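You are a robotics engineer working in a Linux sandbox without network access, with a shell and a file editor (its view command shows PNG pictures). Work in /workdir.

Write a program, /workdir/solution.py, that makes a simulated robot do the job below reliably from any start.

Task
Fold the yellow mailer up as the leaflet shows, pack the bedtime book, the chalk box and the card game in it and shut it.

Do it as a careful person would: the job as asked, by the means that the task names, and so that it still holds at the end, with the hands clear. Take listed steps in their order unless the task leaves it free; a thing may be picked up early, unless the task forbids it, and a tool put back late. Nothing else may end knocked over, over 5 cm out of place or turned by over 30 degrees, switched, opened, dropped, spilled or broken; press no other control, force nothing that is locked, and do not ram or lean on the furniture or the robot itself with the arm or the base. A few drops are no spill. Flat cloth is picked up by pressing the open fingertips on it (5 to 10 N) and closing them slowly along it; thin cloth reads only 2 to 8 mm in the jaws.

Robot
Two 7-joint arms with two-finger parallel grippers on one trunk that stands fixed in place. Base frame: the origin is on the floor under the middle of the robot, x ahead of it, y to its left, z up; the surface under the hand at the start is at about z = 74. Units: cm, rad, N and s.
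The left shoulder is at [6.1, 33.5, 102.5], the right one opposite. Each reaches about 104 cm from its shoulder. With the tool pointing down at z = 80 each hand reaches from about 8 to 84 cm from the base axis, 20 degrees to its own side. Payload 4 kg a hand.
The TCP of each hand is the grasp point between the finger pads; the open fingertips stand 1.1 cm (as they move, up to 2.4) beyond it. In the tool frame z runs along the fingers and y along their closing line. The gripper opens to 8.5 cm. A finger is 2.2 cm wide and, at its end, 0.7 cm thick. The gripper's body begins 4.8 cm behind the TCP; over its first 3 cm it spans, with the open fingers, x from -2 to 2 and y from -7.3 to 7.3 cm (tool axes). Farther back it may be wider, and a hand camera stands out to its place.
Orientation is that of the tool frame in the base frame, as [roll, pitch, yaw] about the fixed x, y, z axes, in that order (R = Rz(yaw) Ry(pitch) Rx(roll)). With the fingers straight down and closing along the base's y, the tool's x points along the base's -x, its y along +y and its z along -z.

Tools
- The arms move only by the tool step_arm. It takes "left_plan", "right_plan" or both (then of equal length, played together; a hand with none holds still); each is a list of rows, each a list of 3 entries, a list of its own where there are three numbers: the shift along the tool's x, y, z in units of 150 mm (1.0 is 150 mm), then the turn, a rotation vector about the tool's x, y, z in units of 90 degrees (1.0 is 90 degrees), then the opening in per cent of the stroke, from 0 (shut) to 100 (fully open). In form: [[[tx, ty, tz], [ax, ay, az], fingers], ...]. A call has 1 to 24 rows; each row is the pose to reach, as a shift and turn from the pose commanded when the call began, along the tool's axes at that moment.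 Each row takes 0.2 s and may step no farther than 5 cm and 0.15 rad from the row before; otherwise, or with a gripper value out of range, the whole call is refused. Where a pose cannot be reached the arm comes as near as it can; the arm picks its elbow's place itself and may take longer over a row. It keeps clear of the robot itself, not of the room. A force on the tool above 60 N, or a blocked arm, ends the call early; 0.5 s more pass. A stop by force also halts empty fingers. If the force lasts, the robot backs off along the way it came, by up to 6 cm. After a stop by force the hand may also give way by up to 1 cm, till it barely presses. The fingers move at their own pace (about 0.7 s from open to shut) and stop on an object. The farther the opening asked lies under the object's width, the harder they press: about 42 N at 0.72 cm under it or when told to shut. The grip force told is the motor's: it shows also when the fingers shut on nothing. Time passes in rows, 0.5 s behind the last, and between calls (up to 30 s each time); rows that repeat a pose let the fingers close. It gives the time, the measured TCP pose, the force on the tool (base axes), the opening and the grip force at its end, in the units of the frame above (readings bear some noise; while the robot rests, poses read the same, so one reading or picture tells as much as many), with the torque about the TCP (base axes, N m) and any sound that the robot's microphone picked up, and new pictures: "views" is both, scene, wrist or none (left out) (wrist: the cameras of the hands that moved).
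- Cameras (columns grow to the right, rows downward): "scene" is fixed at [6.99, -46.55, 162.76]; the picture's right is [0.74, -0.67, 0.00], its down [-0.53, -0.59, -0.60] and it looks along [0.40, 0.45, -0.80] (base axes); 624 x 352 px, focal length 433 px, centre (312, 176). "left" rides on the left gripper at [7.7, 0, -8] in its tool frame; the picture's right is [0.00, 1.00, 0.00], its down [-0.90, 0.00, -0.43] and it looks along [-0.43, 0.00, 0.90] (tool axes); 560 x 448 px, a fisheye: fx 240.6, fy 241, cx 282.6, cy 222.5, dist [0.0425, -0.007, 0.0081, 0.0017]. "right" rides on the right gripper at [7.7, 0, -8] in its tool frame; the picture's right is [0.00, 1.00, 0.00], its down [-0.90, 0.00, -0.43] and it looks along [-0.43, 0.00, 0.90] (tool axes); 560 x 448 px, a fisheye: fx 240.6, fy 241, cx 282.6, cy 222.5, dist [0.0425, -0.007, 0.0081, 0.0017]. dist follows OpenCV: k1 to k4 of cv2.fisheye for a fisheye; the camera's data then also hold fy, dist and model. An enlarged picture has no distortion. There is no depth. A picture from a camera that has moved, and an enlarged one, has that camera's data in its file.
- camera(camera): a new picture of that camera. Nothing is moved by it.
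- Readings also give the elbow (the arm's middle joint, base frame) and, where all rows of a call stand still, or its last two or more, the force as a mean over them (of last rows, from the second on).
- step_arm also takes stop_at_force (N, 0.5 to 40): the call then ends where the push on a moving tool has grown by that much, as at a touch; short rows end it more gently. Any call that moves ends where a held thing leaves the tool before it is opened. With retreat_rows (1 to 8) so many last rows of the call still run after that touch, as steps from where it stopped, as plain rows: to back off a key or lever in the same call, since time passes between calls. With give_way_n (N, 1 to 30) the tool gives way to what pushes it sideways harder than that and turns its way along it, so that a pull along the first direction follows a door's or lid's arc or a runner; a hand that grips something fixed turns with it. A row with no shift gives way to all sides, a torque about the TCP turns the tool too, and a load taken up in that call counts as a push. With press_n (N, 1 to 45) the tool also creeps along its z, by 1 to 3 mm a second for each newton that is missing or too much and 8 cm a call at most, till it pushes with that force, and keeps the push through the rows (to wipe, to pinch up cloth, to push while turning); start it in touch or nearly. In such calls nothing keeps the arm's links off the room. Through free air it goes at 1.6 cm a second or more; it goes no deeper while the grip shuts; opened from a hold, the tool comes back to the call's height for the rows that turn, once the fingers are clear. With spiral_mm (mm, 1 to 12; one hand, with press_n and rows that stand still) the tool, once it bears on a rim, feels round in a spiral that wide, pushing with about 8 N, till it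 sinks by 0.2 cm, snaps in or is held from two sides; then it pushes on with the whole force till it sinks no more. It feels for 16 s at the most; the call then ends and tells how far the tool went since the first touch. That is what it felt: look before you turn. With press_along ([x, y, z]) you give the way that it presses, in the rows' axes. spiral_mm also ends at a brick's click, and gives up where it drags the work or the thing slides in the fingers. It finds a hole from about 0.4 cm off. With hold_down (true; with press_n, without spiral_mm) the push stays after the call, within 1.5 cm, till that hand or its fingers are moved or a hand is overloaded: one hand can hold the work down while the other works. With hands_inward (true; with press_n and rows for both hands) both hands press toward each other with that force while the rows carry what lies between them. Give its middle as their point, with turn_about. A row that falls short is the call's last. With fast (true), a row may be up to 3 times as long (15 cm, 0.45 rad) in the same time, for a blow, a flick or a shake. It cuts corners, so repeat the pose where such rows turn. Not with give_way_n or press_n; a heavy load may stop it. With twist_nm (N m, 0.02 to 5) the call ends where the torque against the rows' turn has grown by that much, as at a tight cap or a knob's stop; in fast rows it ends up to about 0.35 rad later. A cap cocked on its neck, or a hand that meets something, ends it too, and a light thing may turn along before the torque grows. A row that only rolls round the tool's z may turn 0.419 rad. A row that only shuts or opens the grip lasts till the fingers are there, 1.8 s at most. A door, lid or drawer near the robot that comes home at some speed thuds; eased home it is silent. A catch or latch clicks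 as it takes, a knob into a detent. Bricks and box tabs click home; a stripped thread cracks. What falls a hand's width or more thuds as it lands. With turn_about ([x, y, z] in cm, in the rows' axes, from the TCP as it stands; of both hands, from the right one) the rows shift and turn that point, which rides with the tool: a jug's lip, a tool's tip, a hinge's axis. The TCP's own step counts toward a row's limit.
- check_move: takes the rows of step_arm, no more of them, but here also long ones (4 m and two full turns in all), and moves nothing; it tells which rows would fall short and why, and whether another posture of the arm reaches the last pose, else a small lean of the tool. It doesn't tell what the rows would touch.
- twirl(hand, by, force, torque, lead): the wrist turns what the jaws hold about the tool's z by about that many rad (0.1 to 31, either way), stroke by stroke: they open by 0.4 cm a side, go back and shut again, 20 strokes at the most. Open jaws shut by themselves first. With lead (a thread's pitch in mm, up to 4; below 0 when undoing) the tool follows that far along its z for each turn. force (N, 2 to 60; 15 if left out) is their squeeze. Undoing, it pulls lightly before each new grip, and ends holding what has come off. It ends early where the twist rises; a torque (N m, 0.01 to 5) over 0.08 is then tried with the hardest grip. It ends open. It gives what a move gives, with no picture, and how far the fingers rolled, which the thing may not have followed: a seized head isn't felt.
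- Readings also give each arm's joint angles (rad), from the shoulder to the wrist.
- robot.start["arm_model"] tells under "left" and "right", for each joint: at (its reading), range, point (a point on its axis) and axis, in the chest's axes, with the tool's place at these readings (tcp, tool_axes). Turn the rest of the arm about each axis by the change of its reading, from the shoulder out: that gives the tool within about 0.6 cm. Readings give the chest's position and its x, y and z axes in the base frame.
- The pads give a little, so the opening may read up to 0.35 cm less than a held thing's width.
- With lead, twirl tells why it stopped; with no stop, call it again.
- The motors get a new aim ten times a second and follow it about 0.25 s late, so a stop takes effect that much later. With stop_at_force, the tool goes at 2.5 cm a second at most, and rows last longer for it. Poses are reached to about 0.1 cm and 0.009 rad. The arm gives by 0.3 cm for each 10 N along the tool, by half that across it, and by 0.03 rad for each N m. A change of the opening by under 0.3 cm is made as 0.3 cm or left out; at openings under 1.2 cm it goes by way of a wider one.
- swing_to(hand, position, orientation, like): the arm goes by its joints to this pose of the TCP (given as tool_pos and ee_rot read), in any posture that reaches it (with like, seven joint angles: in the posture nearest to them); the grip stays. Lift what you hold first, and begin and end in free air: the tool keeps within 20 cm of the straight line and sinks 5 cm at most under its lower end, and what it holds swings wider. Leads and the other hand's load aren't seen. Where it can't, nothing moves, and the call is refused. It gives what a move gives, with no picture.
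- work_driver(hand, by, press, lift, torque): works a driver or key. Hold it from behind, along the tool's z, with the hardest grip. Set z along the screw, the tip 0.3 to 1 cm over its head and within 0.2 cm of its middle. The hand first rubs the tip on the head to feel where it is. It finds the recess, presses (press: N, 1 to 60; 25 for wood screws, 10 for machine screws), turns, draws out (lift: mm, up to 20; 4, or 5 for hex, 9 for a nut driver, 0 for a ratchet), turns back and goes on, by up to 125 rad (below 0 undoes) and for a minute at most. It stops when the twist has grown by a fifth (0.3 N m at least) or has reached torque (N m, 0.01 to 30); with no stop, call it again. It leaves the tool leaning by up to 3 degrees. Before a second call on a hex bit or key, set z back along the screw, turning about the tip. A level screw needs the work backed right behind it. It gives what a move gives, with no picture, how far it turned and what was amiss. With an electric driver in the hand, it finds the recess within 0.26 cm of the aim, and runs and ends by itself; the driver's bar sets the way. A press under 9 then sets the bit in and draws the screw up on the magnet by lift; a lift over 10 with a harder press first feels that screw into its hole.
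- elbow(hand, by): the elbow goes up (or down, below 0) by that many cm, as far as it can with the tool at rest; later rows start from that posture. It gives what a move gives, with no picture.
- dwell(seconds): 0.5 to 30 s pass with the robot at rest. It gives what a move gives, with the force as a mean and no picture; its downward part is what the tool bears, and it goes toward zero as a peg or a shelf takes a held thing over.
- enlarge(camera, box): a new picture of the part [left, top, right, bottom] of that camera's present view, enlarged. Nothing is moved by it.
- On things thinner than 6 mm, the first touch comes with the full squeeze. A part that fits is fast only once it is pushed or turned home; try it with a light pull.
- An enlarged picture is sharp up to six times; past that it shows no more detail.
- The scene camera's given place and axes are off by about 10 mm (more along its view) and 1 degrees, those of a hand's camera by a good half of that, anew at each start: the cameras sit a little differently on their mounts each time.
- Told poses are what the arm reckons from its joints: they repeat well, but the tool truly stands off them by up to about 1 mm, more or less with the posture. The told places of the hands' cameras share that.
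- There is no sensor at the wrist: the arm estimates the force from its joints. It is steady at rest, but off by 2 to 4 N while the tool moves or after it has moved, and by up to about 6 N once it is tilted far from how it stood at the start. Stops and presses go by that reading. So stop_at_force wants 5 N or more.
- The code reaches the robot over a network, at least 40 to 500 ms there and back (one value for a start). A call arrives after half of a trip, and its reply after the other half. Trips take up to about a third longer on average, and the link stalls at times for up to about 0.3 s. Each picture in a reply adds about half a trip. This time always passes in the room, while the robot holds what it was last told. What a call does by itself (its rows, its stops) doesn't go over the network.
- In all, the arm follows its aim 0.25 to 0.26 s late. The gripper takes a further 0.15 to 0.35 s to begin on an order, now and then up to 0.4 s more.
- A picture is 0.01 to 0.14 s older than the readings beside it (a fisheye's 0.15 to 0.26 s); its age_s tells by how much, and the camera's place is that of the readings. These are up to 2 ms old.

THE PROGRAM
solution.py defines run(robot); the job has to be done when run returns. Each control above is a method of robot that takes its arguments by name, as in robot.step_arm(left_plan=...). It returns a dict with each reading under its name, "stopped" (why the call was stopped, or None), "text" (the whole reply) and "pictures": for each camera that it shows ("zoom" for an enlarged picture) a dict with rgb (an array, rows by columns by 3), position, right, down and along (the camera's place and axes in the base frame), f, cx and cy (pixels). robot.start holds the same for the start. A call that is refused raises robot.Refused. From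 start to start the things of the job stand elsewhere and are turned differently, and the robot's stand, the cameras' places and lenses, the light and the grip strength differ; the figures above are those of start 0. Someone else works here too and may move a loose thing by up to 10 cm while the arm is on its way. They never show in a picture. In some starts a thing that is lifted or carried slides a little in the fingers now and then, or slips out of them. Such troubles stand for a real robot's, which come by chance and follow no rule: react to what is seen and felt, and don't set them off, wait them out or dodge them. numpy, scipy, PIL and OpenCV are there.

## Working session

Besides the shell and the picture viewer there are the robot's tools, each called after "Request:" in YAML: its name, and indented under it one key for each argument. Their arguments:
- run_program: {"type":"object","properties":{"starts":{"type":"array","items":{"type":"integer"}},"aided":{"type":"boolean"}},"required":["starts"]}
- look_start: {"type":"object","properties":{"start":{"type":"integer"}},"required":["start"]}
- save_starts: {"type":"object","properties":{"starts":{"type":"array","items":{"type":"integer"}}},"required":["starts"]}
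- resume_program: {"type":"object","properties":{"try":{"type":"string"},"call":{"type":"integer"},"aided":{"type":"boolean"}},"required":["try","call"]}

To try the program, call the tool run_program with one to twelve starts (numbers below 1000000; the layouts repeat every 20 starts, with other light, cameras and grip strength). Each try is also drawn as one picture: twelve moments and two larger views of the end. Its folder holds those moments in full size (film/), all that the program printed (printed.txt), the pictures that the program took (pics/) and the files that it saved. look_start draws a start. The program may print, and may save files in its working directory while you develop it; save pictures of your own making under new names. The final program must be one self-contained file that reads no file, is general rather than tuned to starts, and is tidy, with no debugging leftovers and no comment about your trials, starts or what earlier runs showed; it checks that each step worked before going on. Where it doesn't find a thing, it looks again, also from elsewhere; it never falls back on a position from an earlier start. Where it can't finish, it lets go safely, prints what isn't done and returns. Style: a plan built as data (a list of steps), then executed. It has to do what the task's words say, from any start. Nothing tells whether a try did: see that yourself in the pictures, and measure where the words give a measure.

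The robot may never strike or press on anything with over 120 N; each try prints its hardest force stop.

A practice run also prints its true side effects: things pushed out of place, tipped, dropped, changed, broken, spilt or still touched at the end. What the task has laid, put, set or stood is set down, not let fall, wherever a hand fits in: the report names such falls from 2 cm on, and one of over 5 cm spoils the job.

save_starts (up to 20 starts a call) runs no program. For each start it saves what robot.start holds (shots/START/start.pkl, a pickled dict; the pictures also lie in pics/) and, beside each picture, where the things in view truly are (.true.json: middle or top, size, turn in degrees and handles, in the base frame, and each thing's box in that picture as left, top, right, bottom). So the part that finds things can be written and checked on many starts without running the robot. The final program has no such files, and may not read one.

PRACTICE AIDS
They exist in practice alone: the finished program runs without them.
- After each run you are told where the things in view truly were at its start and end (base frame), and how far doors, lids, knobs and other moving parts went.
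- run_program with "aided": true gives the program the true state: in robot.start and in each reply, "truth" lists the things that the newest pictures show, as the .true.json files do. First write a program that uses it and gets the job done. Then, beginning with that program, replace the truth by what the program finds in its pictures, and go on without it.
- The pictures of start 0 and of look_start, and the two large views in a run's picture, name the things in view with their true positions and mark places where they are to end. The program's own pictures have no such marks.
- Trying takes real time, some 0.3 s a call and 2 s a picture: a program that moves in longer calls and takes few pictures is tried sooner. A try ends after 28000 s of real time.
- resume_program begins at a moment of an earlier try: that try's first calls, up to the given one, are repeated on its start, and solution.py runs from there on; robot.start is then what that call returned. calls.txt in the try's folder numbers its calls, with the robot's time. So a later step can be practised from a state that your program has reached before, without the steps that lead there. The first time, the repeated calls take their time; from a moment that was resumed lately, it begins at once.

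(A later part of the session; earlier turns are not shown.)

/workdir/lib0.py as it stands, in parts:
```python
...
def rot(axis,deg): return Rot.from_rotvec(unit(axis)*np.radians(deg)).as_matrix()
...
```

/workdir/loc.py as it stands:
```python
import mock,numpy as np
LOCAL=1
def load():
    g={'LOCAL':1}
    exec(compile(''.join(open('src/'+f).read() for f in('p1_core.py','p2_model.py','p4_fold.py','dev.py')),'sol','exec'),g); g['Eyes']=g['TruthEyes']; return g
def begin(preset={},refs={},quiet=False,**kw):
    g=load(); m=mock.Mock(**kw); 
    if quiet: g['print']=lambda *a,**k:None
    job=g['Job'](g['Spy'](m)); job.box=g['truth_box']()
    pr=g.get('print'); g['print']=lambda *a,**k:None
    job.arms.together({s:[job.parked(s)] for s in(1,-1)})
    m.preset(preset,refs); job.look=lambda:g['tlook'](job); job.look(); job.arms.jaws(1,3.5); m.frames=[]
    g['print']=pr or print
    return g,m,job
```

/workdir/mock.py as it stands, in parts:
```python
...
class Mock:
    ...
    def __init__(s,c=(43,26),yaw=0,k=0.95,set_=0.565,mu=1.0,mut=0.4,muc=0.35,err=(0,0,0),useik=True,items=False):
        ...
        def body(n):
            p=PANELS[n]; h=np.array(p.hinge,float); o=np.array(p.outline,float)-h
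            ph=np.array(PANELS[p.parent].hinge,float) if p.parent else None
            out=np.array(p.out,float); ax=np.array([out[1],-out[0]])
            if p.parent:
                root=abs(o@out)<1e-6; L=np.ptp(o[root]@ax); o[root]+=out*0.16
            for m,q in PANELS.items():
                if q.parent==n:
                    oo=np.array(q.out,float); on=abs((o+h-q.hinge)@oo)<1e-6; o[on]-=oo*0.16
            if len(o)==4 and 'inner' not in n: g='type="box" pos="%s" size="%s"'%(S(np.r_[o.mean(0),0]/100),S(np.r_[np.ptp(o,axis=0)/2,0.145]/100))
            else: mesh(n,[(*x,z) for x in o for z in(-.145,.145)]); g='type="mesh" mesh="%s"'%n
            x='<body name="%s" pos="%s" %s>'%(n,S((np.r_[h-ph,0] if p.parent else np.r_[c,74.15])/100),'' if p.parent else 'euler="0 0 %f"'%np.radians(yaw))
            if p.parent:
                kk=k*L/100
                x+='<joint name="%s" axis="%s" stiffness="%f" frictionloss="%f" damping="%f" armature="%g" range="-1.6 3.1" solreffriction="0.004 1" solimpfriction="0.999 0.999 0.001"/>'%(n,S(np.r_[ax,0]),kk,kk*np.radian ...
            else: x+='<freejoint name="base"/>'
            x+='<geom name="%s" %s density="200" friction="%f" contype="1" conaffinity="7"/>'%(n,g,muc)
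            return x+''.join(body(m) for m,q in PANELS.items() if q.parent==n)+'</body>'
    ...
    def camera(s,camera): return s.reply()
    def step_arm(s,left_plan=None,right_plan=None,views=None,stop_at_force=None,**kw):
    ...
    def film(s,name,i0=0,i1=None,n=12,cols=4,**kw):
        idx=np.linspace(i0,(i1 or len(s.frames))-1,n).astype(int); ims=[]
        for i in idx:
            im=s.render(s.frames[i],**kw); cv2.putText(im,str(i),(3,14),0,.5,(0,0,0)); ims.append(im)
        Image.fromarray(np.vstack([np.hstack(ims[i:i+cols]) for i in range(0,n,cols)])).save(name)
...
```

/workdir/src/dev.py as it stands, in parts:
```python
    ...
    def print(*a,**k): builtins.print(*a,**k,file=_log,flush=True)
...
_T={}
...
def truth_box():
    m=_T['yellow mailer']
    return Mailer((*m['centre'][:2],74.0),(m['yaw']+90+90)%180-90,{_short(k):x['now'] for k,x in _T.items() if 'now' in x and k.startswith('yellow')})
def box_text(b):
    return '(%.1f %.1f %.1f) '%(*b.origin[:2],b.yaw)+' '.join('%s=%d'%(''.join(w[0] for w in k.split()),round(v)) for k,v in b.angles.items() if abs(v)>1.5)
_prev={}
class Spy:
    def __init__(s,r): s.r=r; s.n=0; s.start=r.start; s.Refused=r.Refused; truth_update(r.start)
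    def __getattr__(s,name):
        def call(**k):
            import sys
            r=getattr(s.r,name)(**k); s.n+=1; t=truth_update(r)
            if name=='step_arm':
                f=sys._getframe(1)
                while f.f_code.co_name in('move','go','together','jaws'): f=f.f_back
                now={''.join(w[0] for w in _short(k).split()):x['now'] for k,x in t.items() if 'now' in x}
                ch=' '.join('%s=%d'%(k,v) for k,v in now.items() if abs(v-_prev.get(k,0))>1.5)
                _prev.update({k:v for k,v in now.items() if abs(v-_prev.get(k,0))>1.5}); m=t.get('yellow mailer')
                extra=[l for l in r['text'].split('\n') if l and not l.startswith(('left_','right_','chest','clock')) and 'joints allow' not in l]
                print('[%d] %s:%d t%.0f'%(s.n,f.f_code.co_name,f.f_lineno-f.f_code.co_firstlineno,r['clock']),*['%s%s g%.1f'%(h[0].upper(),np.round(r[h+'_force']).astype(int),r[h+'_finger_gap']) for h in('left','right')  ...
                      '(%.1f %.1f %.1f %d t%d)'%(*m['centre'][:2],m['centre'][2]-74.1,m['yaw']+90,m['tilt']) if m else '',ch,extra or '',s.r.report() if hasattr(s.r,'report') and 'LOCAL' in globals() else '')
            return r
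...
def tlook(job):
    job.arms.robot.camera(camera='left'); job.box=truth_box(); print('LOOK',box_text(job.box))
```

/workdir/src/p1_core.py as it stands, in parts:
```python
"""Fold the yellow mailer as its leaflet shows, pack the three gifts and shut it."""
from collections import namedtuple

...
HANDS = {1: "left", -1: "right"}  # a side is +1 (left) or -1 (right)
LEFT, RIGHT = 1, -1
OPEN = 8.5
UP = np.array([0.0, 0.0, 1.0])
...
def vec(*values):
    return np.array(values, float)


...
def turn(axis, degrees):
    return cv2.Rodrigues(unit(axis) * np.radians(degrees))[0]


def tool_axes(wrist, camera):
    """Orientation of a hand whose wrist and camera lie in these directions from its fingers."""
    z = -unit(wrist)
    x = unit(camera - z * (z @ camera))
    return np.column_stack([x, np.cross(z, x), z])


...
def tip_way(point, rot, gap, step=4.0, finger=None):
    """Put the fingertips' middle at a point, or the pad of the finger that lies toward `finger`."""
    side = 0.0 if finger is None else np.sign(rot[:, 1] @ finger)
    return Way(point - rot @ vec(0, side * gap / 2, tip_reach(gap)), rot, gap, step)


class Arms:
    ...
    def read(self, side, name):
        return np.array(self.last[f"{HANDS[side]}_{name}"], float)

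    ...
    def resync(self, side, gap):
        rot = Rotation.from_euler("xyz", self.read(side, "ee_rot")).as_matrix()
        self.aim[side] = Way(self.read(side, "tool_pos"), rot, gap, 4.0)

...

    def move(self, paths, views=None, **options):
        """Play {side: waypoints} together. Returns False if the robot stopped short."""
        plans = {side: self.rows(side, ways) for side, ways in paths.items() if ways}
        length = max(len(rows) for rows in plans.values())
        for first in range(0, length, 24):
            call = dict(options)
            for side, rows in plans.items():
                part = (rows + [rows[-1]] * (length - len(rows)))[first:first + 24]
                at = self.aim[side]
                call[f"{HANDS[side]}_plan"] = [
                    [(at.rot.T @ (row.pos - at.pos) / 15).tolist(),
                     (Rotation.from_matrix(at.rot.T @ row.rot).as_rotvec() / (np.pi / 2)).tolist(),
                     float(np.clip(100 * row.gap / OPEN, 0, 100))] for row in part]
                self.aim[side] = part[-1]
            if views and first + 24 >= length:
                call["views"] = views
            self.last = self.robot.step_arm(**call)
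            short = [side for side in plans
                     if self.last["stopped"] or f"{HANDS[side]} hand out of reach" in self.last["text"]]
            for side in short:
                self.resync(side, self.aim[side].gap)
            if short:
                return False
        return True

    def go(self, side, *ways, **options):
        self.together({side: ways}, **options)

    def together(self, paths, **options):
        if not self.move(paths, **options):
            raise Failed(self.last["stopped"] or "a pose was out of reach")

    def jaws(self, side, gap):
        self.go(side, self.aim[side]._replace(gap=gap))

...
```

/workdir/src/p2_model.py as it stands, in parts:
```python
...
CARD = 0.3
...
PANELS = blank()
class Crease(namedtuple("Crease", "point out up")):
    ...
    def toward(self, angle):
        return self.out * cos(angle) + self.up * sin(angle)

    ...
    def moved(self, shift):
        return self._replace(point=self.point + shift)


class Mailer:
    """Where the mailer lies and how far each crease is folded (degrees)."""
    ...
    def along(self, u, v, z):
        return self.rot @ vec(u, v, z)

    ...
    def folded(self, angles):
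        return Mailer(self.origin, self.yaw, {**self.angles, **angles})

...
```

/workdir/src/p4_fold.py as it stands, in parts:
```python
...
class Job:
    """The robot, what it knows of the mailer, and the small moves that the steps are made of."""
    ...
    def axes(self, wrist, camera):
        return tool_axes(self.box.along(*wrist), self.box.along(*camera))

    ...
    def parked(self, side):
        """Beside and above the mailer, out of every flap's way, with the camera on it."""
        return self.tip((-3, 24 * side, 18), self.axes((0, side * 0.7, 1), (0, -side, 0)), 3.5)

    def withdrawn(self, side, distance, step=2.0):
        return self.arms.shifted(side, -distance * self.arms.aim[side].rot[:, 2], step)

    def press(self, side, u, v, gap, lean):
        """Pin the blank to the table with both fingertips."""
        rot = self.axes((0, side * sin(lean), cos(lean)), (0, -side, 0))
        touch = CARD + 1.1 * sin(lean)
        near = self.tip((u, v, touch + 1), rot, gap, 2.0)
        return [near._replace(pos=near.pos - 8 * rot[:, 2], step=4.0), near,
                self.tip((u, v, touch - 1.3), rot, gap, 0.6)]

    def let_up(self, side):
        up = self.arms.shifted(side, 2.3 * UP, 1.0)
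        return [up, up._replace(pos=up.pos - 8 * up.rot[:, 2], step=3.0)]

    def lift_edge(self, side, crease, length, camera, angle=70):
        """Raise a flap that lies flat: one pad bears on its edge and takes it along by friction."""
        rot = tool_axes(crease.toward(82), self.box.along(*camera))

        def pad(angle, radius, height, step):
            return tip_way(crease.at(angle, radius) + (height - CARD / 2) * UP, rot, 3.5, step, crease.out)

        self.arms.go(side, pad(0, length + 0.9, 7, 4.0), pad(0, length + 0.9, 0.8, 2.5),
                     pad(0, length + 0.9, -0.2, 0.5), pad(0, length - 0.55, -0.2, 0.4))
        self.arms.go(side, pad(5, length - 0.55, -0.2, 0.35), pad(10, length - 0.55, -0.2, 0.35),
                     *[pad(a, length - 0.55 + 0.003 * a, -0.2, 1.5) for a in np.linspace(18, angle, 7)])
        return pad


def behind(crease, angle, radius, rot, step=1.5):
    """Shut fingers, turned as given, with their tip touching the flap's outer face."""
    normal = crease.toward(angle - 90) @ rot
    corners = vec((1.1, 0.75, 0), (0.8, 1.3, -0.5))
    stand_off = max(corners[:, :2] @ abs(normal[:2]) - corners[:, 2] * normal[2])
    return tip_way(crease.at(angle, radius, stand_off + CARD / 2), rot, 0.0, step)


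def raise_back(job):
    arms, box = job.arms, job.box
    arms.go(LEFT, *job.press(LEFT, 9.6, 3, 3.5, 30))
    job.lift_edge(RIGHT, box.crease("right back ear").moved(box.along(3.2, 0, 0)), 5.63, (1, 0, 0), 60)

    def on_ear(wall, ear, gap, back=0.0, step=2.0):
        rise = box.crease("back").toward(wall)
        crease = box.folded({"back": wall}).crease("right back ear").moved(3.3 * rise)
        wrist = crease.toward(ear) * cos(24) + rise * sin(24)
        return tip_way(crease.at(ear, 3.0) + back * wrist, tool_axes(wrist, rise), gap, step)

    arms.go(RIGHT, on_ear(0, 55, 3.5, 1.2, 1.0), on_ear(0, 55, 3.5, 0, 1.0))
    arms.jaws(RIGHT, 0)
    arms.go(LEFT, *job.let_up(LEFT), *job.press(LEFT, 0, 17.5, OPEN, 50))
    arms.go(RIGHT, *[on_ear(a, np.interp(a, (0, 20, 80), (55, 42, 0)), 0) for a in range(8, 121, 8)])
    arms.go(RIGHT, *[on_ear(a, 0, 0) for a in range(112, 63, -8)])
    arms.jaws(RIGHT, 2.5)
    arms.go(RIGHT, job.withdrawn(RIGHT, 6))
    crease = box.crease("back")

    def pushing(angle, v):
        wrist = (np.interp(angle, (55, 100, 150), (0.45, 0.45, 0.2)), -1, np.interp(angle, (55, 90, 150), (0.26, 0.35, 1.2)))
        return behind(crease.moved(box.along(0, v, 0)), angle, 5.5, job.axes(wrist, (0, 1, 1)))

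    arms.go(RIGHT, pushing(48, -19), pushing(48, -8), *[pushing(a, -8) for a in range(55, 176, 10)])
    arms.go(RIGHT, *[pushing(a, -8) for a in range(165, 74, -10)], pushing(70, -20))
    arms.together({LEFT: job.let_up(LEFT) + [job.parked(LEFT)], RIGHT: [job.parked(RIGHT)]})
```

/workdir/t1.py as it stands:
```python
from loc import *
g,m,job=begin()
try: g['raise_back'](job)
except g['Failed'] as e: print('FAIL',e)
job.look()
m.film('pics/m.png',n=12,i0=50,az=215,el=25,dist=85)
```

View /workdir/pics/m.png

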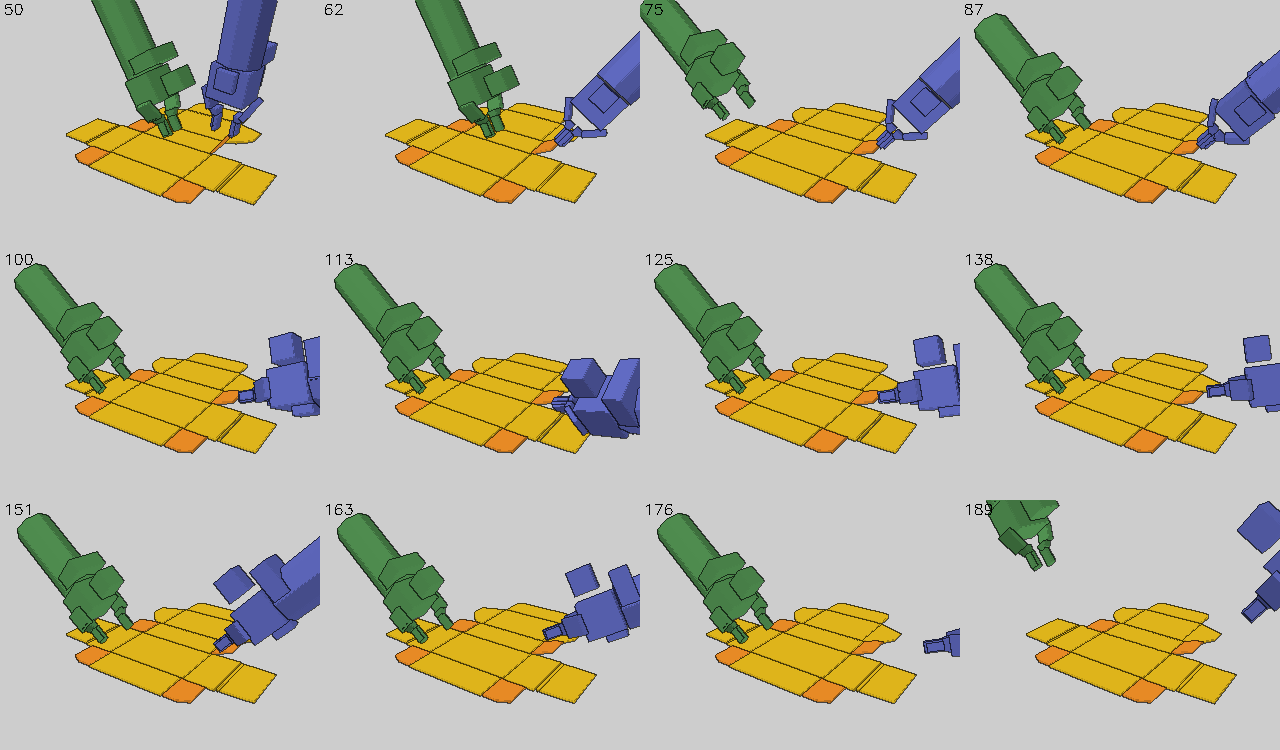

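```bash
cd /workdir && python3 - <<'E'
s=open('src/p4_fold.py').read()
s=s.replace('''np.linspace(18, angle, 7)])
        return pad
''','''np.linspace(18, angle, 7)],
                     pad(angle - 20, length, -0.2, 2.0), pad(35, length + 0.3, -0.2, 2.0), pad(10, length + 0.3, 0.1, 1.5))
''')
s=s.replace("5.63, (1, 0, 0), 60)","5.63, (1, 0, 0), 80)")
s=s.replace("on_ear(0, 55, 3.5, 1.2, 1.0), on_ear","on_ear")
open('src/p4_fold.py','w').write(s)
E
python3 t1.py
```

```text
[4] raise_back:2 t7 L[ 0  0 30] g3.5 (43.0 26.0 0.0 0 t0)   #16 La pad/back=8 Lb pad/back=8 
[5] lift_edge:7 t12 R[ 0 -8  6] g3.5 (43.0 26.0 0.0 0 t0)   #39 La pad/back=8 Lb pad/back=8 Ra pad/table=5 Ra pad/R back ear=4 
[6] lift_edge:9 t15 R[0 0 0] g3.5 (43.0 26.0 0.0 0 t0) rbe=29  #57 Ra pad/table=1 La pad/back=8 Lb pad/back=8 Ra pad/R back ear=7 Rb pad/R back ear=0 
[7] raise_back:11 t17 R[0 0 0] g3.5 (43.0 26.0 0.0 0 t0) rbe=38  #64 La pad/back=8 Lb pad/back=8 Ra pad/R back ear=1 
[8] raise_back:12 t18 R[0 0 1] g0.3 (43.0 26.0 0.0 0 t0) rbe=55  #67 La pad/back=8 Lb pad/back=8 Ra pad/R back ear=7 Rb pad/R back ear=8 
[9] raise_back:13 t22 L[ 0  0 30] g8.5 (43.0 26.0 0.0 0 t0)   #88 La pad/back=3 Lb pad/back=3 Ra pad/R back ear=17 Rb pad/R back ear=16 La pad/L inner=8 Lb pad/L inner=8 
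[10] raise_back:14 t27 R[ 1  1 -1] g0.3 (43.0 26.0 0.1 0 t0) b=112 l=-5 lt=-2 li=2 rbe=0  #114 Ra pad/R back ear=15 Rb pad/R back ear=15 La pad/L inner=8 Lb pad/L inner=8 
[11] raise_back:14 t28 R[1 1 0] g0.3 (43.0 26.0 0.1 0 t0) b=120  #117 Ra pad/R back ear=13 Rb pad/R back ear=13 La pad/L inner=8 Lb pad/L inner=8 
[12] raise_back:15 t30 R[ 0  1 -1] g0.3 (43.0 26.0 0.1 0 t0) b=64 l=-7  #126 Ra pad/R back ear=9 Rb pad/R back ear=9 La pad/L inner=8 Lb pad/L inner=8 
[13] raise_back:16 t30 R[0 0 0] g2.5 (43.0 26.0 0.1 0 t0) b=45 rbe=15  #129 La pad/L inner=8 Lb pad/L inner=8 
[14] raise_back:17 t31 R[0 0 0] g2.5 (43.0 26.0 0.1 0 t0)   #134 La pad/L inner=8 Lb pad/L inner=8 
[15] raise_back:24 t37 R[ 3 -5 12] g-0.0 (41.3 26.7 0.0 -5 t0) b=164 l=7 lfe=4 lbe=-24 lt=0 li=0 rbe=-24 rw=-59 rt=7 ri=4  #160 La pad/L inner=14 Lb pad/L inner=21 R cam/R wing=10 Rb step/back=14 L outer/L back ear=10 Rb step/R back ear=15 R outer/R back ear=40 La pad/L top=18 base/R back ear=63 Rb pad/R back ear=12 base/L back ear=63 
[16] raise_back:25 t41 R[0 0 0] g0.0 (41.7 26.5 0.0 -3 t0) b=82 l=9 lbe=-9 rbe=8 rw=-45  #181 base/L back ear=5 base/R back ear=6 Rb pad/back=5 L outer/L back ear=2 R outer/R back ear=7 La pad/L top=16 Lb pad/L inner=21 R palm/R wing=1 Rb step/back=2 R cam/R wing=0 La pad/L inner=3 
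[17] raise_back:26 t43 L[0 0 0] g3.5 R[0 0 0] g3.5 (41.8 26.3 0.0 -3 t0)   #193 La pad/L top=2 Lb pad/L inner=10 
LOOK (41.8 26.3 -3.4) b=81 l=9 lfe=4 lbe=-9 rbe=8 rw=-45 rt=6 ri=4
```

```bash
cd /workdir && python3 - <<'E'
s=open('src/p4_fold.py').read()
i=s.index('def raise_back')
s=s[:i]+'''def square(job, goal):
    arms, box = job.arms, job.box

    def on_blank(moved, turned, height, step):
        at = Mailer(box.origin + moved * (goal - box.origin), box.yaw * (1 - turned))
        return tip_way(at.at(5, 0, CARD + height), tool_axes(UP, at.along(0, -1, 0)), OPEN, step)

    arms.go(LEFT, on_blank(0, 0, 12, 4.0), on_blank(0, 0, 1, 3.0), on_blank(0, 0, -0.6, 0.5))
    arms.go(LEFT, on_blank(1, 0, -0.6, 1.5), *[on_blank(1, share, -0.6, 1.5) for share in np.linspace(0, 1, 9)])
    arms.go(LEFT, on_blank(1, 1, 1, 0.5), on_blank(1, 1, 12, 4.0))
    job.box = Mailer(goal, 0)


def raise_wall(job, name):
    arms, box = job.arms, job.box
    end = PANELS[name].out[0]
    arms.go(LEFT, *job.press(LEFT, 9.6 * end, 3, 3.5, 30))
    job.lift_edge(RIGHT, box.crease(f"right {name} ear").moved(box.along(3.2 * end, 0, 0)), 5.63, (end, 0, 0), 80)

    def on_ear(wall, gap=0.0, step=2.0):
        ear = np.interp(wall, (0, 20, 90, 150, 180), (55, 42, 0, -26, -36))
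        rise = box.crease(name).toward(wall)
        crease = box.folded({name: wall}).crease(f"right {name} ear").moved(3.3 * rise)
        return tip_way(crease.at(ear, 3.0), tool_axes(crease.toward(ear) + 0.38 * rise, rise), gap, step)

    arms.go(RIGHT, on_ear(0, 3.5, 1.0))
    arms.jaws(RIGHT, 0)
    arms.go(LEFT, *job.let_up(LEFT), *job.press(LEFT, 0, 17.5, OPEN, 50))
    arms.go(RIGHT, *[on_ear(a) for a in range(6, 121, 6)])
    arms.go(RIGHT, *[on_ear(a) for a in range(126, 151, 6)])
    arms.go(RIGHT, *[on_ear(a) for a in range(156, 175, 6)])
    arms.go(RIGHT, *[on_ear(a) for a in range(168, 89, -6)])
    arms.jaws(RIGHT, 2.5)
    arms.go(RIGHT, job.withdrawn(RIGHT, 7))
    arms.together({LEFT: job.let_up(LEFT) + [job.parked(LEFT)], RIGHT: [job.parked(RIGHT)]})
'''
open('src/p4_fold.py','w').write(s)
E
cat > t1.py <<'E'
from loc import *
g,m,job=begin()
try: g['raise_wall'](job,'back'); job.look(); g['raise_wall'](job,'front')
except g['Failed'] as e: print('FAIL',e)
job.look()
m.film('pics/m.png',n=12,i0=100,az=215,el=25,dist=85)
E
python3 t1.py | sed 's/L[ab] pad\/[a-zA-Z ]*=[0-9]* //g'
cat > build.sh <<'E'
#!/bin/sh
# dev build: build.sh main.py
cat src/p1_core.py src/p2_model.py src/p3*.py src/p4*.py src/p5*.py src/dev.py $1 2>/dev/null > solution.py
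E
chmod +x build.sh
cat > e.py <<'E'
Eyes=TruthEyes
def run(robot):
    job=Job(Spy(robot)); job.box=truth_box()
    try:
        square(job,vec(np.clip(job.box.origin[0]-2,40,46),26,74))
        job.arms.together({s:[job.parked(s)] for s in HANDS}); tlook(job)
        raise_wall(job,'back'); tlook(job)
        raise_wall(job,'front'); tlook(job); robot.camera(camera='right')
    except Failed as e: print('FAIL',e)
E
./build.sh e.py
```

```text
[4] raise_wall:3 t7 L[ 0  0 30] g3.5 (43.0 26.0 0.0 0 t0)   #16 
[5] lift_edge:7 t12 R[ 0 -8  6] g3.5 (43.0 26.0 0.0 0 t0)   #39 Ra pad/table=5 Ra pad/R back ear=4 
[6] lift_edge:9 t15 R[0 0 0] g3.5 (43.0 26.0 0.0 0 t0) rbe=29  #57 Ra pad/table=1 Ra pad/R back ear=7 Rb pad/R back ear=0 
[7] raise_wall:12 t17 R[ 0 -1  0] g3.5 (43.0 26.0 0.0 0 t0) rbe=38  #64 Ra pad/R back ear=1 
[8] raise_wall:13 t18 R[0 0 1] g0.3 (43.0 26.0 0.0 0 t0) rbe=55  #67 Ra pad/R back ear=7 Rb pad/R back ear=8 
[9] raise_wall:14 t22 L[ 0  0 30] g8.5 (43.0 26.0 0.0 0 t0)   #88 Ra pad/R back ear=8 Rb pad/R back ear=8 
[10] raise_wall:15 t26 R[1 1 0] g0.3 (43.0 26.0 0.1 0 t0) b=120 l=-3 li=2 rbe=-13  #110 Ra pad/R back ear=13 Rb pad/R back ear=14 
[11] raise_wall:16 t28 R[1 0 0] g0.3 (43.0 26.0 0.1 0 t1) b=149 l=1 lbe=-15 lo=-2 rbe=-26  #117 Ra pad/R back ear=13 Rb pad/R back ear=13 base/L back ear=11 L outer/L back ear=8 
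[12] raise_wall:17 t29 R[2 0 3] g0.3 (42.9 26.0 0.0 0 t0) b=170 lbe=-27 lo=0 lt=-2 rbe=-33  #123 base/L back ear=296 L outer/L back ear=9 Ra pad/R back ear=19 Rb pad/R back ear=17 base/R back ear=288 
[13] raise_wall:18 t32 R[0 0 0] g0.3 (43.0 26.0 0.2 0 t1) b=90 lbe=-9 lo=-3 lt=0 rbe=0  #139 base/L back ear=128 base/R back ear=110 L outer/L back ear=12 Ra pad/R back ear=15 Rb pad/R back ear=15 
[14] raise_wall:19 t33 R[0 0 0] g2.5 (43.0 26.0 0.2 0 t1) b=87  #142 
[15] raise_wall:20 t34 R[0 0 0] g2.5 (43.0 26.0 0.2 0 t1)   #148 
[16] raise_wall:21 t37 L[0 0 0] g3.5 R[0 0 0] g3.5 (43.0 26.0 0.2 0 t1)   #160 
LOOK (43.0 26.0 0.0) b=86 lbe=-9 lo=-3 li=2
[18] raise_wall:3 t40 L[ 0  0 30] g3.5 (43.0 26.0 0.0 0 t0) lo=0  #176 
[19] lift_edge:7 t44 R[ 0 -8  6] g3.5 (43.0 26.0 0.0 0 t0)   #199 Rb pad/table=5 Rb pad/R front ear=4 
[20] lift_edge:9 t48 R[0 0 0] g3.5 (43.0 26.0 0.0 0 t0) rfe=28  #217 Rb pad/table=1 Rb pad/R front ear=7 Ra pad/R front ear=0 
[21] raise_wall:12 t49 R[ 0 -1  0] g3.5 (43.0 26.0 0.0 0 t0) rfe=38  #224 Rb pad/R front ear=3 
[22] raise_wall:13 t51 R[0 0 1] g0.3 (43.0 26.0 0.0 0 t0) rfe=55  #227 Ra pad/R front ear=8 Rb pad/R front ear=8 
[23] raise_wall:14 t55 L[ 0  0 30] g8.5 (43.0 26.0 0.0 0 t0)   #248 Ra pad/R front ear=16 Rb pad/R front ear=16 
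[24] raise_wall:15 t59 R[-1  1  0] g0.3 (43.0 26.0 0.1 0 t0) f=120 b=83 lt=-2 rfe=-13  #270 Ra pad/R front ear=12 Rb pad/R front ear=11 
[25] raise_wall:16 t61 R[-1  0  0] g0.3 (43.0 26.0 0.1 0 t0) f=149 lfe=-15 rfe=-26  #277 Ra pad/R front ear=13 Rb pad/R front ear=13 base/L front ear=9 L outer/L front ear=8 
[26] raise_wall:17 t62 R[-2  0  3] g0.3 (43.1 26.0 0.0 0 t0) f=171 lfe=-28 rfe=-33  #283 base/L front ear=259 L outer/L front ear=9 Ra pad/R front ear=17 Rb pad/R front ear=18 base/R front ear=254 
[27] raise_wall:18 t65 R[-1  0  0] g0.3 (43.0 26.0 0.2 0 t0) f=90 b=80 lfe=-9 lo=-2 rfe=0  #299 base/L front ear=108 base/R front ear=93 L outer/L front ear=10 Ra pad/R front ear=14 Rb pad/R front ear=15 
[28] raise_wall:19 t66 R[0 0 0] g2.5 (43.0 26.0 0.1 0 t1) f=88  #302 
[29] raise_wall:20 t67 R[0 0 0] g2.5 (43.0 26.0 0.1 0 t1)   #308 
[30] raise_wall:21 t69 L[0 0 0] g3.5 R[0 0 0] g3.5 (43.0 26.0 0.1 0 t1)   #320 
LOOK (43.0 26.0 0.0) f=88 b=80 lfe=-9 lbe=-8 lo=-2 li=2
```

Request:
run_program:
  starts: [9]
  aided: true

```text
start 9: the program ran to its end; ended at 30 s after 11 calls; force stops 0; side effects: parcel right back ear is still touched; picture: runs/011_start9/film.png
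truly, at the start (base frame, cm): yellow mailer middle [47.4, 17.8, 74.1], turned -91.0 degrees; bedtime book middle [53.2, -14.7, 75.3], turned -48.0 degrees; yellow mailer inside top [47.8, 17.8, 74.3], turned -91.0 degrees; chalk box middle [59.1, -21.3, 75.3], turned -138.0 degrees; card game middle [65.0, -27.8, 75.3], turned -138.0 degrees; yellow mailer left outer wall middle [47.5, 31.3, 74.1], turned to 0.0 degrees (shut 90.0, open 0.0); yellow mailer back wall middle [57.2, 17.7, 74.1], turned to -0.0 degrees (shut 90.0, open 0.0); yellow mailer left back ear middle [57.2, 30.0, 74.1], turned to 0.0 degrees (shut 90.0, open 0.0); yellow mailer left wall top middle [47.6, 35.3, 74.1], turned to 0.0 degrees (shut 90.0, open 0.0); yellow mailer front wall middle [37.6, 17.9, 74.1], turned to 0.0 degrees (shut 90.0, open 0.0); yellow mailer left front ear middle [37.8, 30.2, 74.1], turned to -0.0 degrees (shut 90.0, open 0.0); yellow mailer left inner wall middle [47.6, 39.2, 74.1], turned to 0.0 degrees (shut 90.0, open 0.0); yellow mailer lid middle [66.8, 17.6, 74.1], turned to -0.0 degrees (shut 90.0, open 0.0); yellow mailer left lid wing middle [66.9, 29.1, 74.1], turned to 0.0 degrees (shut 90.0, open 0.0); yellow mailer right inner wall middle [47.2, -3.6, 74.1], turned to 0.0 degrees (shut 90.0, open 0.0); yellow mailer right outer wall middle [47.3, 4.3, 74.1], turned to 0.0 degrees (shut 90.0, open 0.0)
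truly, at the end (base frame, cm): yellow mailer middle [46.2, 24.6, 74.2], turned -90.0 degrees; bedtime book middle [53.2, -14.7, 75.3], turned -48.0 degrees; yellow mailer inside top [46.6, 24.6, 74.3], turned -90.0 degrees; chalk box middle [59.1, -21.3, 75.3], turned -138.0 degrees; card game middle [65.0, -27.8, 75.3], turned -138.0 degrees; yellow mailer right back ear middle [55.9, 13.6, 76.4], turned to 54.9 degrees (shut 90.0, open 0.0); yellow mailer back wall middle [56.0, 24.7, 74.2], turned to -0.0 degrees (shut 90.0, open 0.0); yellow mailer left back ear middle [55.8, 37.0, 74.2], turned to 0.0 degrees (shut 90.0, open 0.0); yellow mailer right lid wing middle [65.7, 13.3, 74.2], turned to 0.0 degrees (shut 90.0, open 0.0); yellow mailer right outer wall middle [46.2, 11.1, 74.2], turned to 0.0 degrees (shut 90.0, open 0.0); yellow mailer right wall top middle [46.2, 7.2, 74.2], turned to -0.0 degrees (shut 90.0, open 0.0); yellow mailer lid middle [65.6, 24.7, 74.1], turned to 0.0 degrees (shut 90.0, open 0.0); yellow mailer left lid wing middle [65.6, 36.2, 74.2], turned to 0.0 degrees (shut 90.0, open 0.0); yellow mailer left outer wall middle [46.1, 38.1, 74.2], turned to 0.0 degrees (shut 90.0, open 0.0); yellow mailer right inner wall middle [46.3, 3.2, 74.2], turned to 0.0 degrees (shut 90.0, open 0.0); yellow mailer left wall top middle [46.1, 42.1, 74.2], turned to -0.0 degrees (shut 90.0, open 0.0)
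truly, parts that move: yellow mailer left outer wall turns from 90 (shut) to 0 (open) degrees: 0 at the start, 0 to 0 on the way, 0 at the end; yellow mailer back wall turns from 90 (shut) to 0 (open) degrees: -0 at the start, -0 to -0 on the way, -0 at the end; yellow mailer left back ear turns from 90 (shut) to 0 (open) degrees: 0 at the start, 0 to 0 on the way, 0 at the end; yellow mailer left wall top turns from 90 (shut) to 0 (open) degrees: 0 at the start, 0 to 0 on the way, -0 at the end; yellow mailer front wall turns from 90 (shut) to 0 (open) degrees: 0 at the start, 0 to 0 on the way, 0 at the end; yellow mailer left front ear turns from 90 (shut) to 0 (open) degrees: -0 at the start, -0 to -0 on the way, 0 at the end; yellow mailer left inner wall turns from 90 (shut) to 0 (open) degrees: 0 at the start, 0 to 0 on the way, 0 at the end; yellow mailer lid turns from 90 (shut) to 0 (open) degrees: -0 at the start, -0 to -0 on the way, 0 at the end
```

```bash
cd /workdir && ./lg 1 260
```

```text
/workdir/runs/011_start9/ 05:34:17
[1] square:7 t4 L[-3  2 11] g8.6 (47.4 17.8 0.0 -1 t0)   
[2] square:8 t8 L[ 1 -3  9] g8.6 (46.2 24.4 0.0 0 t0)   
[3] square:9 t10 L[-1  1 -3] g8.5 (46.1 24.6 0.1 0 t0)   
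[4] run:4 t13 L[-1  2 -2] g3.5 R[ 0 -1 -1] g3.5 (46.1 24.6 0.1 0 t0)   
LOOK (46.1 24.6 0.0) 
[6] raise_wall:3 t17 L[-5  2 23] g3.7 (46.1 24.6 0.1 0 t0)   
[7] lift_edge:7 t22 R[ 0 -9  6] g3.6 (46.1 24.6 0.1 0 t0)   
[8] lift_edge:9 t26 R[ 0 -1 -1] g3.5 (46.1 24.6 0.1 0 t0) rbe=30  
[9] raise_wall:12 t27 R[ 1 -2 -2] g3.5 (46.1 24.6 0.1 0 t0) rbe=38  
[10] raise_wall:13 t29 R[ 1 -2 -2] g0.3 (46.1 24.6 0.1 0 t0) rbe=54  
[11] raise_wall:14 t30 L[ 1 -1 -2] g3.4 (46.2 24.6 0.1 0 t0)  ['stopped in row 4 (left hand): the held thing left the tool; the commanded pose is now the measured one'] 
FAIL stopped in row 4 (left hand): the held thing left the tool; the commanded pose is now the measured one
```

```bash
cd /workdir && python3 - <<'E'
s=open('src/p1_core.py').read()
i=s.index('    def move(self'); j=s.index('    def go(self')
s=s[:i]+'''    def play(self, plans, options):
        """One call of step_arm with these rows for each side."""
        call = dict(options)
        for side, rows in plans.items():
            at = self.aim[side]
            call[f"{HANDS[side]}_plan"] = [
                [(at.rot.T @ (row.pos - at.pos) / 15).tolist(),
                 (Rotation.from_matrix(at.rot.T @ row.rot).as_rotvec() / (np.pi / 2)).tolist(),
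                 float(np.clip(100 * row.gap / OPEN, 0, 100))] for row in rows]
        self.last = self.robot.step_arm(**call)
        whole = True
        for side, rows in plans.items():
            self.aim[side] = rows[-1]
            if self.last["stopped"] or f"{HANDS[side]} hand out of reach" in self.last["text"]:
                self.resync(side, rows[-1].gap)
                whole = False
        return whole

    def move(self, paths, carrying=False, **options):
        """Play {side: waypoints} together. Returns False if the robot stopped short.

        The robot also stops when a flap that the fingers merely touched leaves them;
        unless something is being carried, the path then goes on from that row."""
        while any(paths.values()):
            paths = {side: self.rows(side, ways) for side, ways in paths.items() if ways}
            done = min(24, max(len(rows) for rows in paths.values()))
            if not self.play({side: (rows + [rows[-1]] * 24)[:done] for side, rows in paths.items()}, options):
                let_go = re.search(r"row (\\d+).*left the tool", self.last["stopped"] or "")
                if carrying or not let_go:
                    return False
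                done = int(let_go.group(1)) - 1
            paths = {side: rows[done:] for side, rows in paths.items()}
        return True

'''+s[j:]
s=s.replace('from collections','import re\nfrom collections')
open('src/p1_core.py','w').write(s)
s=open('src/dev.py').read().replace("('move',","('play','move',"); open('src/dev.py','w').write(s)
s=open('src/p4_fold.py').read().replace("-0.6, 0.5","-0.9, 0.5").replace("-0.6, 1.5","-0.9, 1.5"); open('src/p4_fold.py','w').write(s)
E
./build.sh e.py
```

```text
(no output)
```

Request:
run_program:
  starts: [1]
  aided: true

```text
start 1: the program ran to its end; ended at 55 s after 19 calls; force stops 0; side effects: parcel left inner is still touched; picture: runs/012_start1/film.png
truly, at the start (base frame, cm): yellow mailer middle [44.3, 11.9, 74.1], turned -119.0 degrees; bedtime book middle [53.2, -39.5, 75.3], turned 109.0 degrees; yellow mailer inside top [44.6, 11.7, 74.3], turned -119.0 degrees; chalk box middle [50.3, -31.2, 75.3], turned 19.0 degrees; card game middle [47.4, -22.9, 75.3], turned 19.0 degrees; yellow mailer back wall middle [52.9, 7.2, 74.1], turned to -0.0 degrees (shut 90.0, open 0.0); gift tray middle [50.3, -31.2, 74.5], turned 19.0 degrees; yellow mailer front wall middle [35.7, 16.6, 74.1], turned to 0.0 degrees (shut 90.0, open 0.0); yellow mailer right outer wall middle [37.8, 0.0, 74.1], turned to 0.0 degrees (shut 90.0, open 0.0); yellow mailer left outer wall middle [50.7, 23.8, 74.1], turned to 0.0 degrees (shut 90.0, open 0.0); yellow mailer right back ear middle [46.9, -3.5, 74.1], turned to 0.0 degrees (shut 90.0, open 0.0); yellow mailer left back ear middle [58.6, 18.1, 74.1], turned to 0.0 degrees (shut 90.0, open 0.0); yellow mailer right front ear middle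 [29.9, 5.8, 74.1], turned to -0.0 degrees (shut 90.0, open 0.0); yellow mailer left front ear middle [41.6, 27.3, 74.1], turned to -0.0 degrees (shut 90.0, open 0.0); yellow mailer right wall top middle [35.9, -3.5, 74.1], turned to 0.0 degrees (shut 90.0, open 0.0); yellow mailer left wall top middle [52.6, 27.3, 74.1], turned to 0.0 degrees (shut 90.0, open 0.0)
truly, at the end (base frame, cm): yellow mailer middle [43.4, 24.1, 74.2], turned -117.0 degrees; bedtime book middle [53.2, -39.5, 75.3], turned 109.0 degrees; yellow mailer inside top [43.7, 23.9, 74.3], turned -117.0 degrees; chalk box middle [50.3, -31.2, 75.3], turned 19.0 degrees; card game middle [47.4, -22.9, 75.3], turned 19.0 degrees; yellow mailer left wall top middle [51.2, 39.7, 74.2], turned to -0.4 degrees (shut 90.0, open 0.0); yellow mailer left inner wall middle [53.0, 43.2, 74.1], turned to 0.4 degrees (shut 90.0, open 0.0); yellow mailer left outer wall middle [49.4, 36.1, 74.2], turned to 0.0 degrees (shut 90.0, open 0.0); yellow mailer right inner wall middle [33.7, 4.9, 74.3], turned to 0.0 degrees (shut 90.0, open 0.0); yellow mailer left back ear middle [55.4, 31.7, 77.5], turned to -8.2 degrees (shut 90.0, open 0.0); yellow mailer right wall top middle [35.5, 8.4, 74.2], turned to 0.1 degrees (shut 90.0, open 0.0); yellow mailer right back ear middle [44.0, 10.0, 77.6], turned to 1.2 degrees (shut 90.0, open 0.0); yellow mailer left front ear middle [40.2, 39.4, 74.2], turned to 0.6 degrees (shut 90.0, open 0.0); yellow mailer right lid wing middle [46.5, 9.7, 87.1], turned to 0.1 degrees (shut 90.0, open 0.0); yellow mailer right outer wall middle [37.3, 12.0, 74.2], turned to 0.5 degrees (shut 90.0, open 0.0); yellow mailer left lid wing middle [56.8, 30.1, 87.1], turned to 0.1 degrees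 (shut 90.0, open 0.0)
truly, parts that move: yellow mailer back wall turns from 90 (shut) to 0 (open) degrees: -0 at the start, -0 to 89.8 on the way, 77.3 at the end; yellow mailer front wall turns from 90 (shut) to 0 (open) degrees: 0 at the start, 0 to 0 on the way, 0 at the end; yellow mailer right outer wall turns from 90 (shut) to 0 (open) degrees: 0 at the start, 0 to 0.9 on the way, 0.5 at the end; yellow mailer left outer wall turns from 90 (shut) to 0 (open) degrees: 0 at the start, -4 to 0.3 on the way, 0 at the end; yellow mailer right back ear turns from 90 (shut) to 0 (open) degrees: 0 at the start, -23.2 to 55.1 on the way, 1.2 at the end; yellow mailer left back ear turns from 90 (shut) to 0 (open) degrees: 0 at the start, -21.7 to 0.1 on the way, -8.2 at the end; yellow mailer right front ear turns from 90 (shut) to 0 (open) degrees: -0 at the start, -0 to 0.1 on the way, 0.1 at the end; yellow mailer left front ear turns from 90 (shut) to 0 (open) degrees: -0 at the start, -0 to 0.6 on the way, 0.6 at the end
```

```bash
cd /workdir && ./lg 1 260
```

```text
/workdir/runs/012_start1/ 05:36:33
[1] square:7 t4 L[-2  2 16] g8.6 (44.3 11.9 0.0 -29 t0)   
[2] square:8 t8 L[ 0 -5 13] g8.8 (43.4 23.8 0.0 -27 t0)   
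[3] square:9 t11 L[-1  0 -1] g8.5 (43.4 24.0 0.1 -26 t0)   
[4] run:4 t14 L[ 0  2 -2] g3.5 R[-1 -3  0] g3.5 (43.4 24.0 0.1 -26 t0)   
LOOK (43.4 24.0 -26.0) 
[6] raise_wall:3 t19 L[-4  3 23] g3.7 (43.4 24.0 0.1 -26 t0)   
[7] lift_edge:7 t25 R[-5 -8  7] g3.8 (43.4 24.0 0.1 -26 t0)   
[8] lift_edge:9 t29 R[0 1 1] g3.5 (43.4 24.0 0.1 -26 t0) rbe=31  
[9] raise_wall:12 t31 R[-1 -2  0] g3.5 (43.4 24.0 0.1 -26 t0) rbe=38  
[10] raise_wall:13 t33 R[-1 -2  1] g0.3 (43.4 24.0 0.1 -26 t0) rbe=55  
[11] raise_wall:14 t34 L[ 0  2 -1] g2.6 (43.4 24.0 0.0 -26 t0)  ['stopped in row 4 (left hand): the held thing left the tool; the commanded pose is now the measured one'] 
[12] raise_wall:14 t38 L[-4  2 23] g8.6 (43.4 24.0 0.1 -26 t0)   
[13] raise_wall:15 t43 R[ 1 -2 -2] g0.3 (43.4 24.0 0.1 -26 t0) rbe=-12  
[14] raise_wall:16 t45 R[ 1 -6  2] g0.6 (43.3 24.1 0.1 -27 t0) rbe=-23 lbe=-6  
[15] raise_wall:17 t47 R[  3 -10   9] g1.4 (43.1 24.2 0.1 -27 t0) lbe=-21  
[16] raise_wall:18 t50 R[ 0  2 -4] g0.3 (43.4 24.1 0.3 -27 t1) rbe=0 li=1 lo=-4 lbe=-8 b=89  
[17] raise_wall:19 t52 R[-2 -2 -2] g2.5 (43.4 24.1 0.1 -27 t0) lo=0 b=77  
[18] raise_wall:20 t54 R[-2 -2 -2] g2.5 (43.4 24.1 0.1 -27 t0) rbe=1  
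[19] raise_wall:21 t55 L[-2  1 10] g8.6 R[-1 -3 -2] g3.5 (43.4 24.1 0.1 -27 t0)  ['right hand out of reach, approached as far as the arm can: row 1 (row 1: joint 4 at its end (1 is at the shoulder); short by 1.8 cm and 0.07 rad)'] 
FAIL a pose was out of reach
```

```bash
cd /workdir && python3 - <<'E'
s=open('src/p4_fold.py').read()
s=s.replace('''    arms, box = job.arms, job.box

    def on_blank(''','''    arms, box = job.arms, job.box
    side = LEFT if box.yaw < 15 else RIGHT

    def on_blank(''')
s=s.replace("at.at(5, 0, CARD + height), tool_axes(UP, at.along(0, -1, 0))","at.at(0, 17.7 * side, 0.58 + height), tool_axes(at.along(0, -0.27 * side, 1), at.along(0, -1, 0))")
s=s.replace("(0, 20, 90, 150, 180), (55, 42, 0, -26, -36)","(0, 20, 90, 140), (55, 42, 0, -16)")
i=s.index("    arms.go(RIGHT, *[on_ear(a) for a in range(6, 121, 6)])")
s=s[:i]+'''    arms.go(RIGHT, *[on_ear(a) for a in range(7, 148, 7)])
    arms.go(RIGHT, *[on_ear(a) for a in range(140, 83, -7)])
    arms.jaws(RIGHT, 3.5)
    arms.go(RIGHT, job.withdrawn(RIGHT, 7))
    crease = box.crease(name)

    def pushing(angle, v, step=1.5):
        wrist = (end * np.interp(angle, (100, 150), (0.45, 0.2)), -1, np.interp(angle, (55, 100, 150), (0.26, 0.3, 1.2)))
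        return behind(crease.moved(box.along(0, v, 0)), angle, 5.5, job.axes(wrist, (0.4 * end, 1, 1)), step)

    arms.go(RIGHT, pushing(50, -20, 3.0), pushing(50, -7, 3.0), *[pushing(a, -7) for a in range(55, 156, 10)])
    arms.go(RIGHT, *[pushing(a, -7) for a in (165,172,178)])
    arms.go(RIGHT, *[pushing(a, -7) for a in (182,)])
    arms.go(RIGHT, *[pushing(a, -7) for a in range(165, 64, -10)], pushing(65, -20, 3.0))
    arms.together({LEFT: job.let_up(LEFT) + [job.parked(LEFT)], RIGHT: [job.parked(RIGHT)]})
'''
open('src/p4_fold.py','w').write(s)
s=open('mock.py').read().replace('range="-1.6 3.1"','range="-0.35 3.1"'); open('mock.py','w').write(s)
s=open('src/dev.py').read().replace("job.arms.robot.camera(camera='left'); ","[job.arms.robot.camera(camera=c) for c in('left','right','scene')]; "); open('src/dev.py','w').write(s)
E
python3 t1.py | sed 's/L[ab] pad\/[a-zA-Z ]*=[0-9]* //g' | sed -n '7,18p;28,40p'; ./build.sh e.py
```

```text
[12] raise_wall:15 t27 R[ 0  1 -1] g0.3 (43.0 26.0 0.0 0 t0) b=84 l=-9 lt=-2 li=2 rbe=4  #114 Ra pad/R back ear=15 Rb pad/R back ear=14 
[13] raise_wall:15 t30 R[1 0 0] g0.3 (43.0 26.0 0.1 0 t0) b=146 l=0 lbe=-13 lo=-2 rbe=-16  #126 Ra pad/R back ear=14 Rb pad/R back ear=14 base/L back ear=8 L outer/L back ear=9 
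[14] raise_wall:16 t32 R[ 0  1 -1] g0.3 (43.0 26.0 0.1 0 t0) b=84 l=-3 lbe=-9 rbe=4  #138 Ra pad/R back ear=9 Rb pad/R back ear=9 
[15] raise_wall:17 t33 R[0 0 0] g3.5 (43.0 26.0 0.1 0 t0) b=64 rbe=15  #141 
[16] raise_wall:18 t34 R[0 0 0] g3.5 (43.0 26.0 0.1 0 t0)   #147 
[17] raise_wall:25 t39 R[ 6 -2  3] g-0.0 (41.2 26.3 0.0 -5 t0) b=135 l=-1 lfe=2 lo=0 rbe=-5 rw=7 rt=2 ri=2  #171 Rb link/R wing=1 Rb step/back=3 R outer/R back ear=14 Rb pad/back=7 base/R back ear=12 
[18] raise_wall:26 t40 R[ 4  0 12] g-0.0 (41.2 26.3 0.0 -5 t0) b=163 lbe=-23 rbe=-23  #176 base/R back ear=59 Rb pad/back=14 L outer/L back ear=21 R outer/R back ear=24 base/L back ear=59 
[19] raise_wall:27 t41 R[ 5  0 18] g-0.0 (41.2 26.3 0.0 -5 t0) b=165  #179 base/L back ear=80 base/R back ear=80 Ra pad/back=8 Rb pad/back=6 L outer/L back ear=24 R outer/R back ear=28 
[20] raise_wall:28 t44 R[0 0 0] g-0.0 (41.3 26.2 0.0 -5 t0) b=82 l=2 lbe=-9 rbe=8  #198 base/L back ear=13 base/R back ear=14 Rb pad/back=5 L outer/L back ear=3 R outer/R back ear=9 Rb step/back=1 
[21] raise_wall:29 t47 L[0 0 0] g3.5 R[0 0 0] g3.5 (41.3 26.2 0.0 -4 t0)   #210 
LOOK (41.3 26.2 -4.8) b=81 l=2 lfe=2 lbe=-9 rbe=8 rw=7 rt=2 ri=2
[25] raise_wall:3 t50 L[ 0  0 30] g3.5 (41.3 26.2 0.0 -4 t0)   #226 
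[35] raise_wall:18 t77 R[0 0 0] g3.5 (41.3 26.2 0.1 -5 t0)   #357 
[36] raise_wall:25 t82 R[-6  0  3] g-0.0 (42.4 26.1 0.0 -2 t0) f=144 lfe=-12 rfe=-11  #381 Ra step/front=3 R outer/R front ear=19 Ra pad/front=7 base/R front ear=14 L outer/L front ear=9 {'right j4': np.float64(2.41), 'right UNREACHED': np.float64(1.8), 'right j2': np.float64(2.12)}
[37] raise_wall:26 t83 R[-8  0 15] g-0.0 (42.4 26.1 0.0 -2 t0) f=165 lfe=-24 rfe=-23 rbe=10  #386 base/L front ear=70 base/R front ear=70 Ra pad/front=11 L outer/L front ear=24 R outer/R front ear=28 Rb pad/front=8 
[38] raise_wall:27 t83 R[-8  1 20] g-0.0 (42.4 26.1 0.0 -2 t0) f=167  #389 base/L front ear=106 base/R front ear=106 Ra pad/front=3 Rb pad/front=20 L outer/L front ear=30 R outer/R front ear=34 
[39] raise_wall:28 t87 R[0 0 0] g-0.0 (42.4 26.1 0.0 -2 t0) f=86 lfe=-9 rfe=7  #408 base/L front ear=26 base/R front ear=26 Ra pad/front=5 L outer/L front ear=8 R outer/R front ear=11 Ra step/front=2 {'right j4': np.float64(2.5), 'right UNREACHED': np.float64(2.8), 'right j2': np.float64(2.12)}
[40] raise_wall:29 t90 L[0 0 0] g3.5 R[0 0 0] g3.5 (42.4 26.1 0.0 -2 t0)   #420 {'right UNREACHED': np.float64(5.6), 'right j2': np.float64(2.12), 'right j4': np.float64(2.5)}
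LOOK (42.4 26.1 -2.0) f=86 b=75 lfe=-9 lbe=-8 lt=-2 li=2 rfe=7 rbe=10 rw=6 rt=3 ri=2
```

```bash
cd /workdir && python3 - <<'E'
s=open('src/p4_fold.py').read()
s=s.replace("pushing(50, -20, 3.0)","pushing(50, -17, 3.0)").replace("pushing(65, -20, 3.0)","pushing(65, -17, 3.0)")
s=s.replace("(0.26, 0.3, 1.2)","(0.26, 0.3, 1.2) if end > 0 else (1, 1, 1.2)")
open('src/p4_fold.py','w').write(s)
s=open('src/dev.py').read()
s=s.replace("""                ch=' '""","""                m=_T['yellow mailer']
                for w,e in(('back',1),('front',-1)):
                    x=t.get('yellow mailer right %s ear'%w) or t.get('yellow mailer left %s ear'%w)
                    if x and w[0] not in now:
                        d=turn(UP,m['yaw']+90).T@x['axis']*(e if 'left' in x['name'] else -e); now[w[0]]=(np.degrees(np.arctan2(d[2],e*d[0]))+30)%360-30
                ch=' '""")
open('src/dev.py','w').write(s)
E
./build.sh e.py
```

```text
(no output)
```

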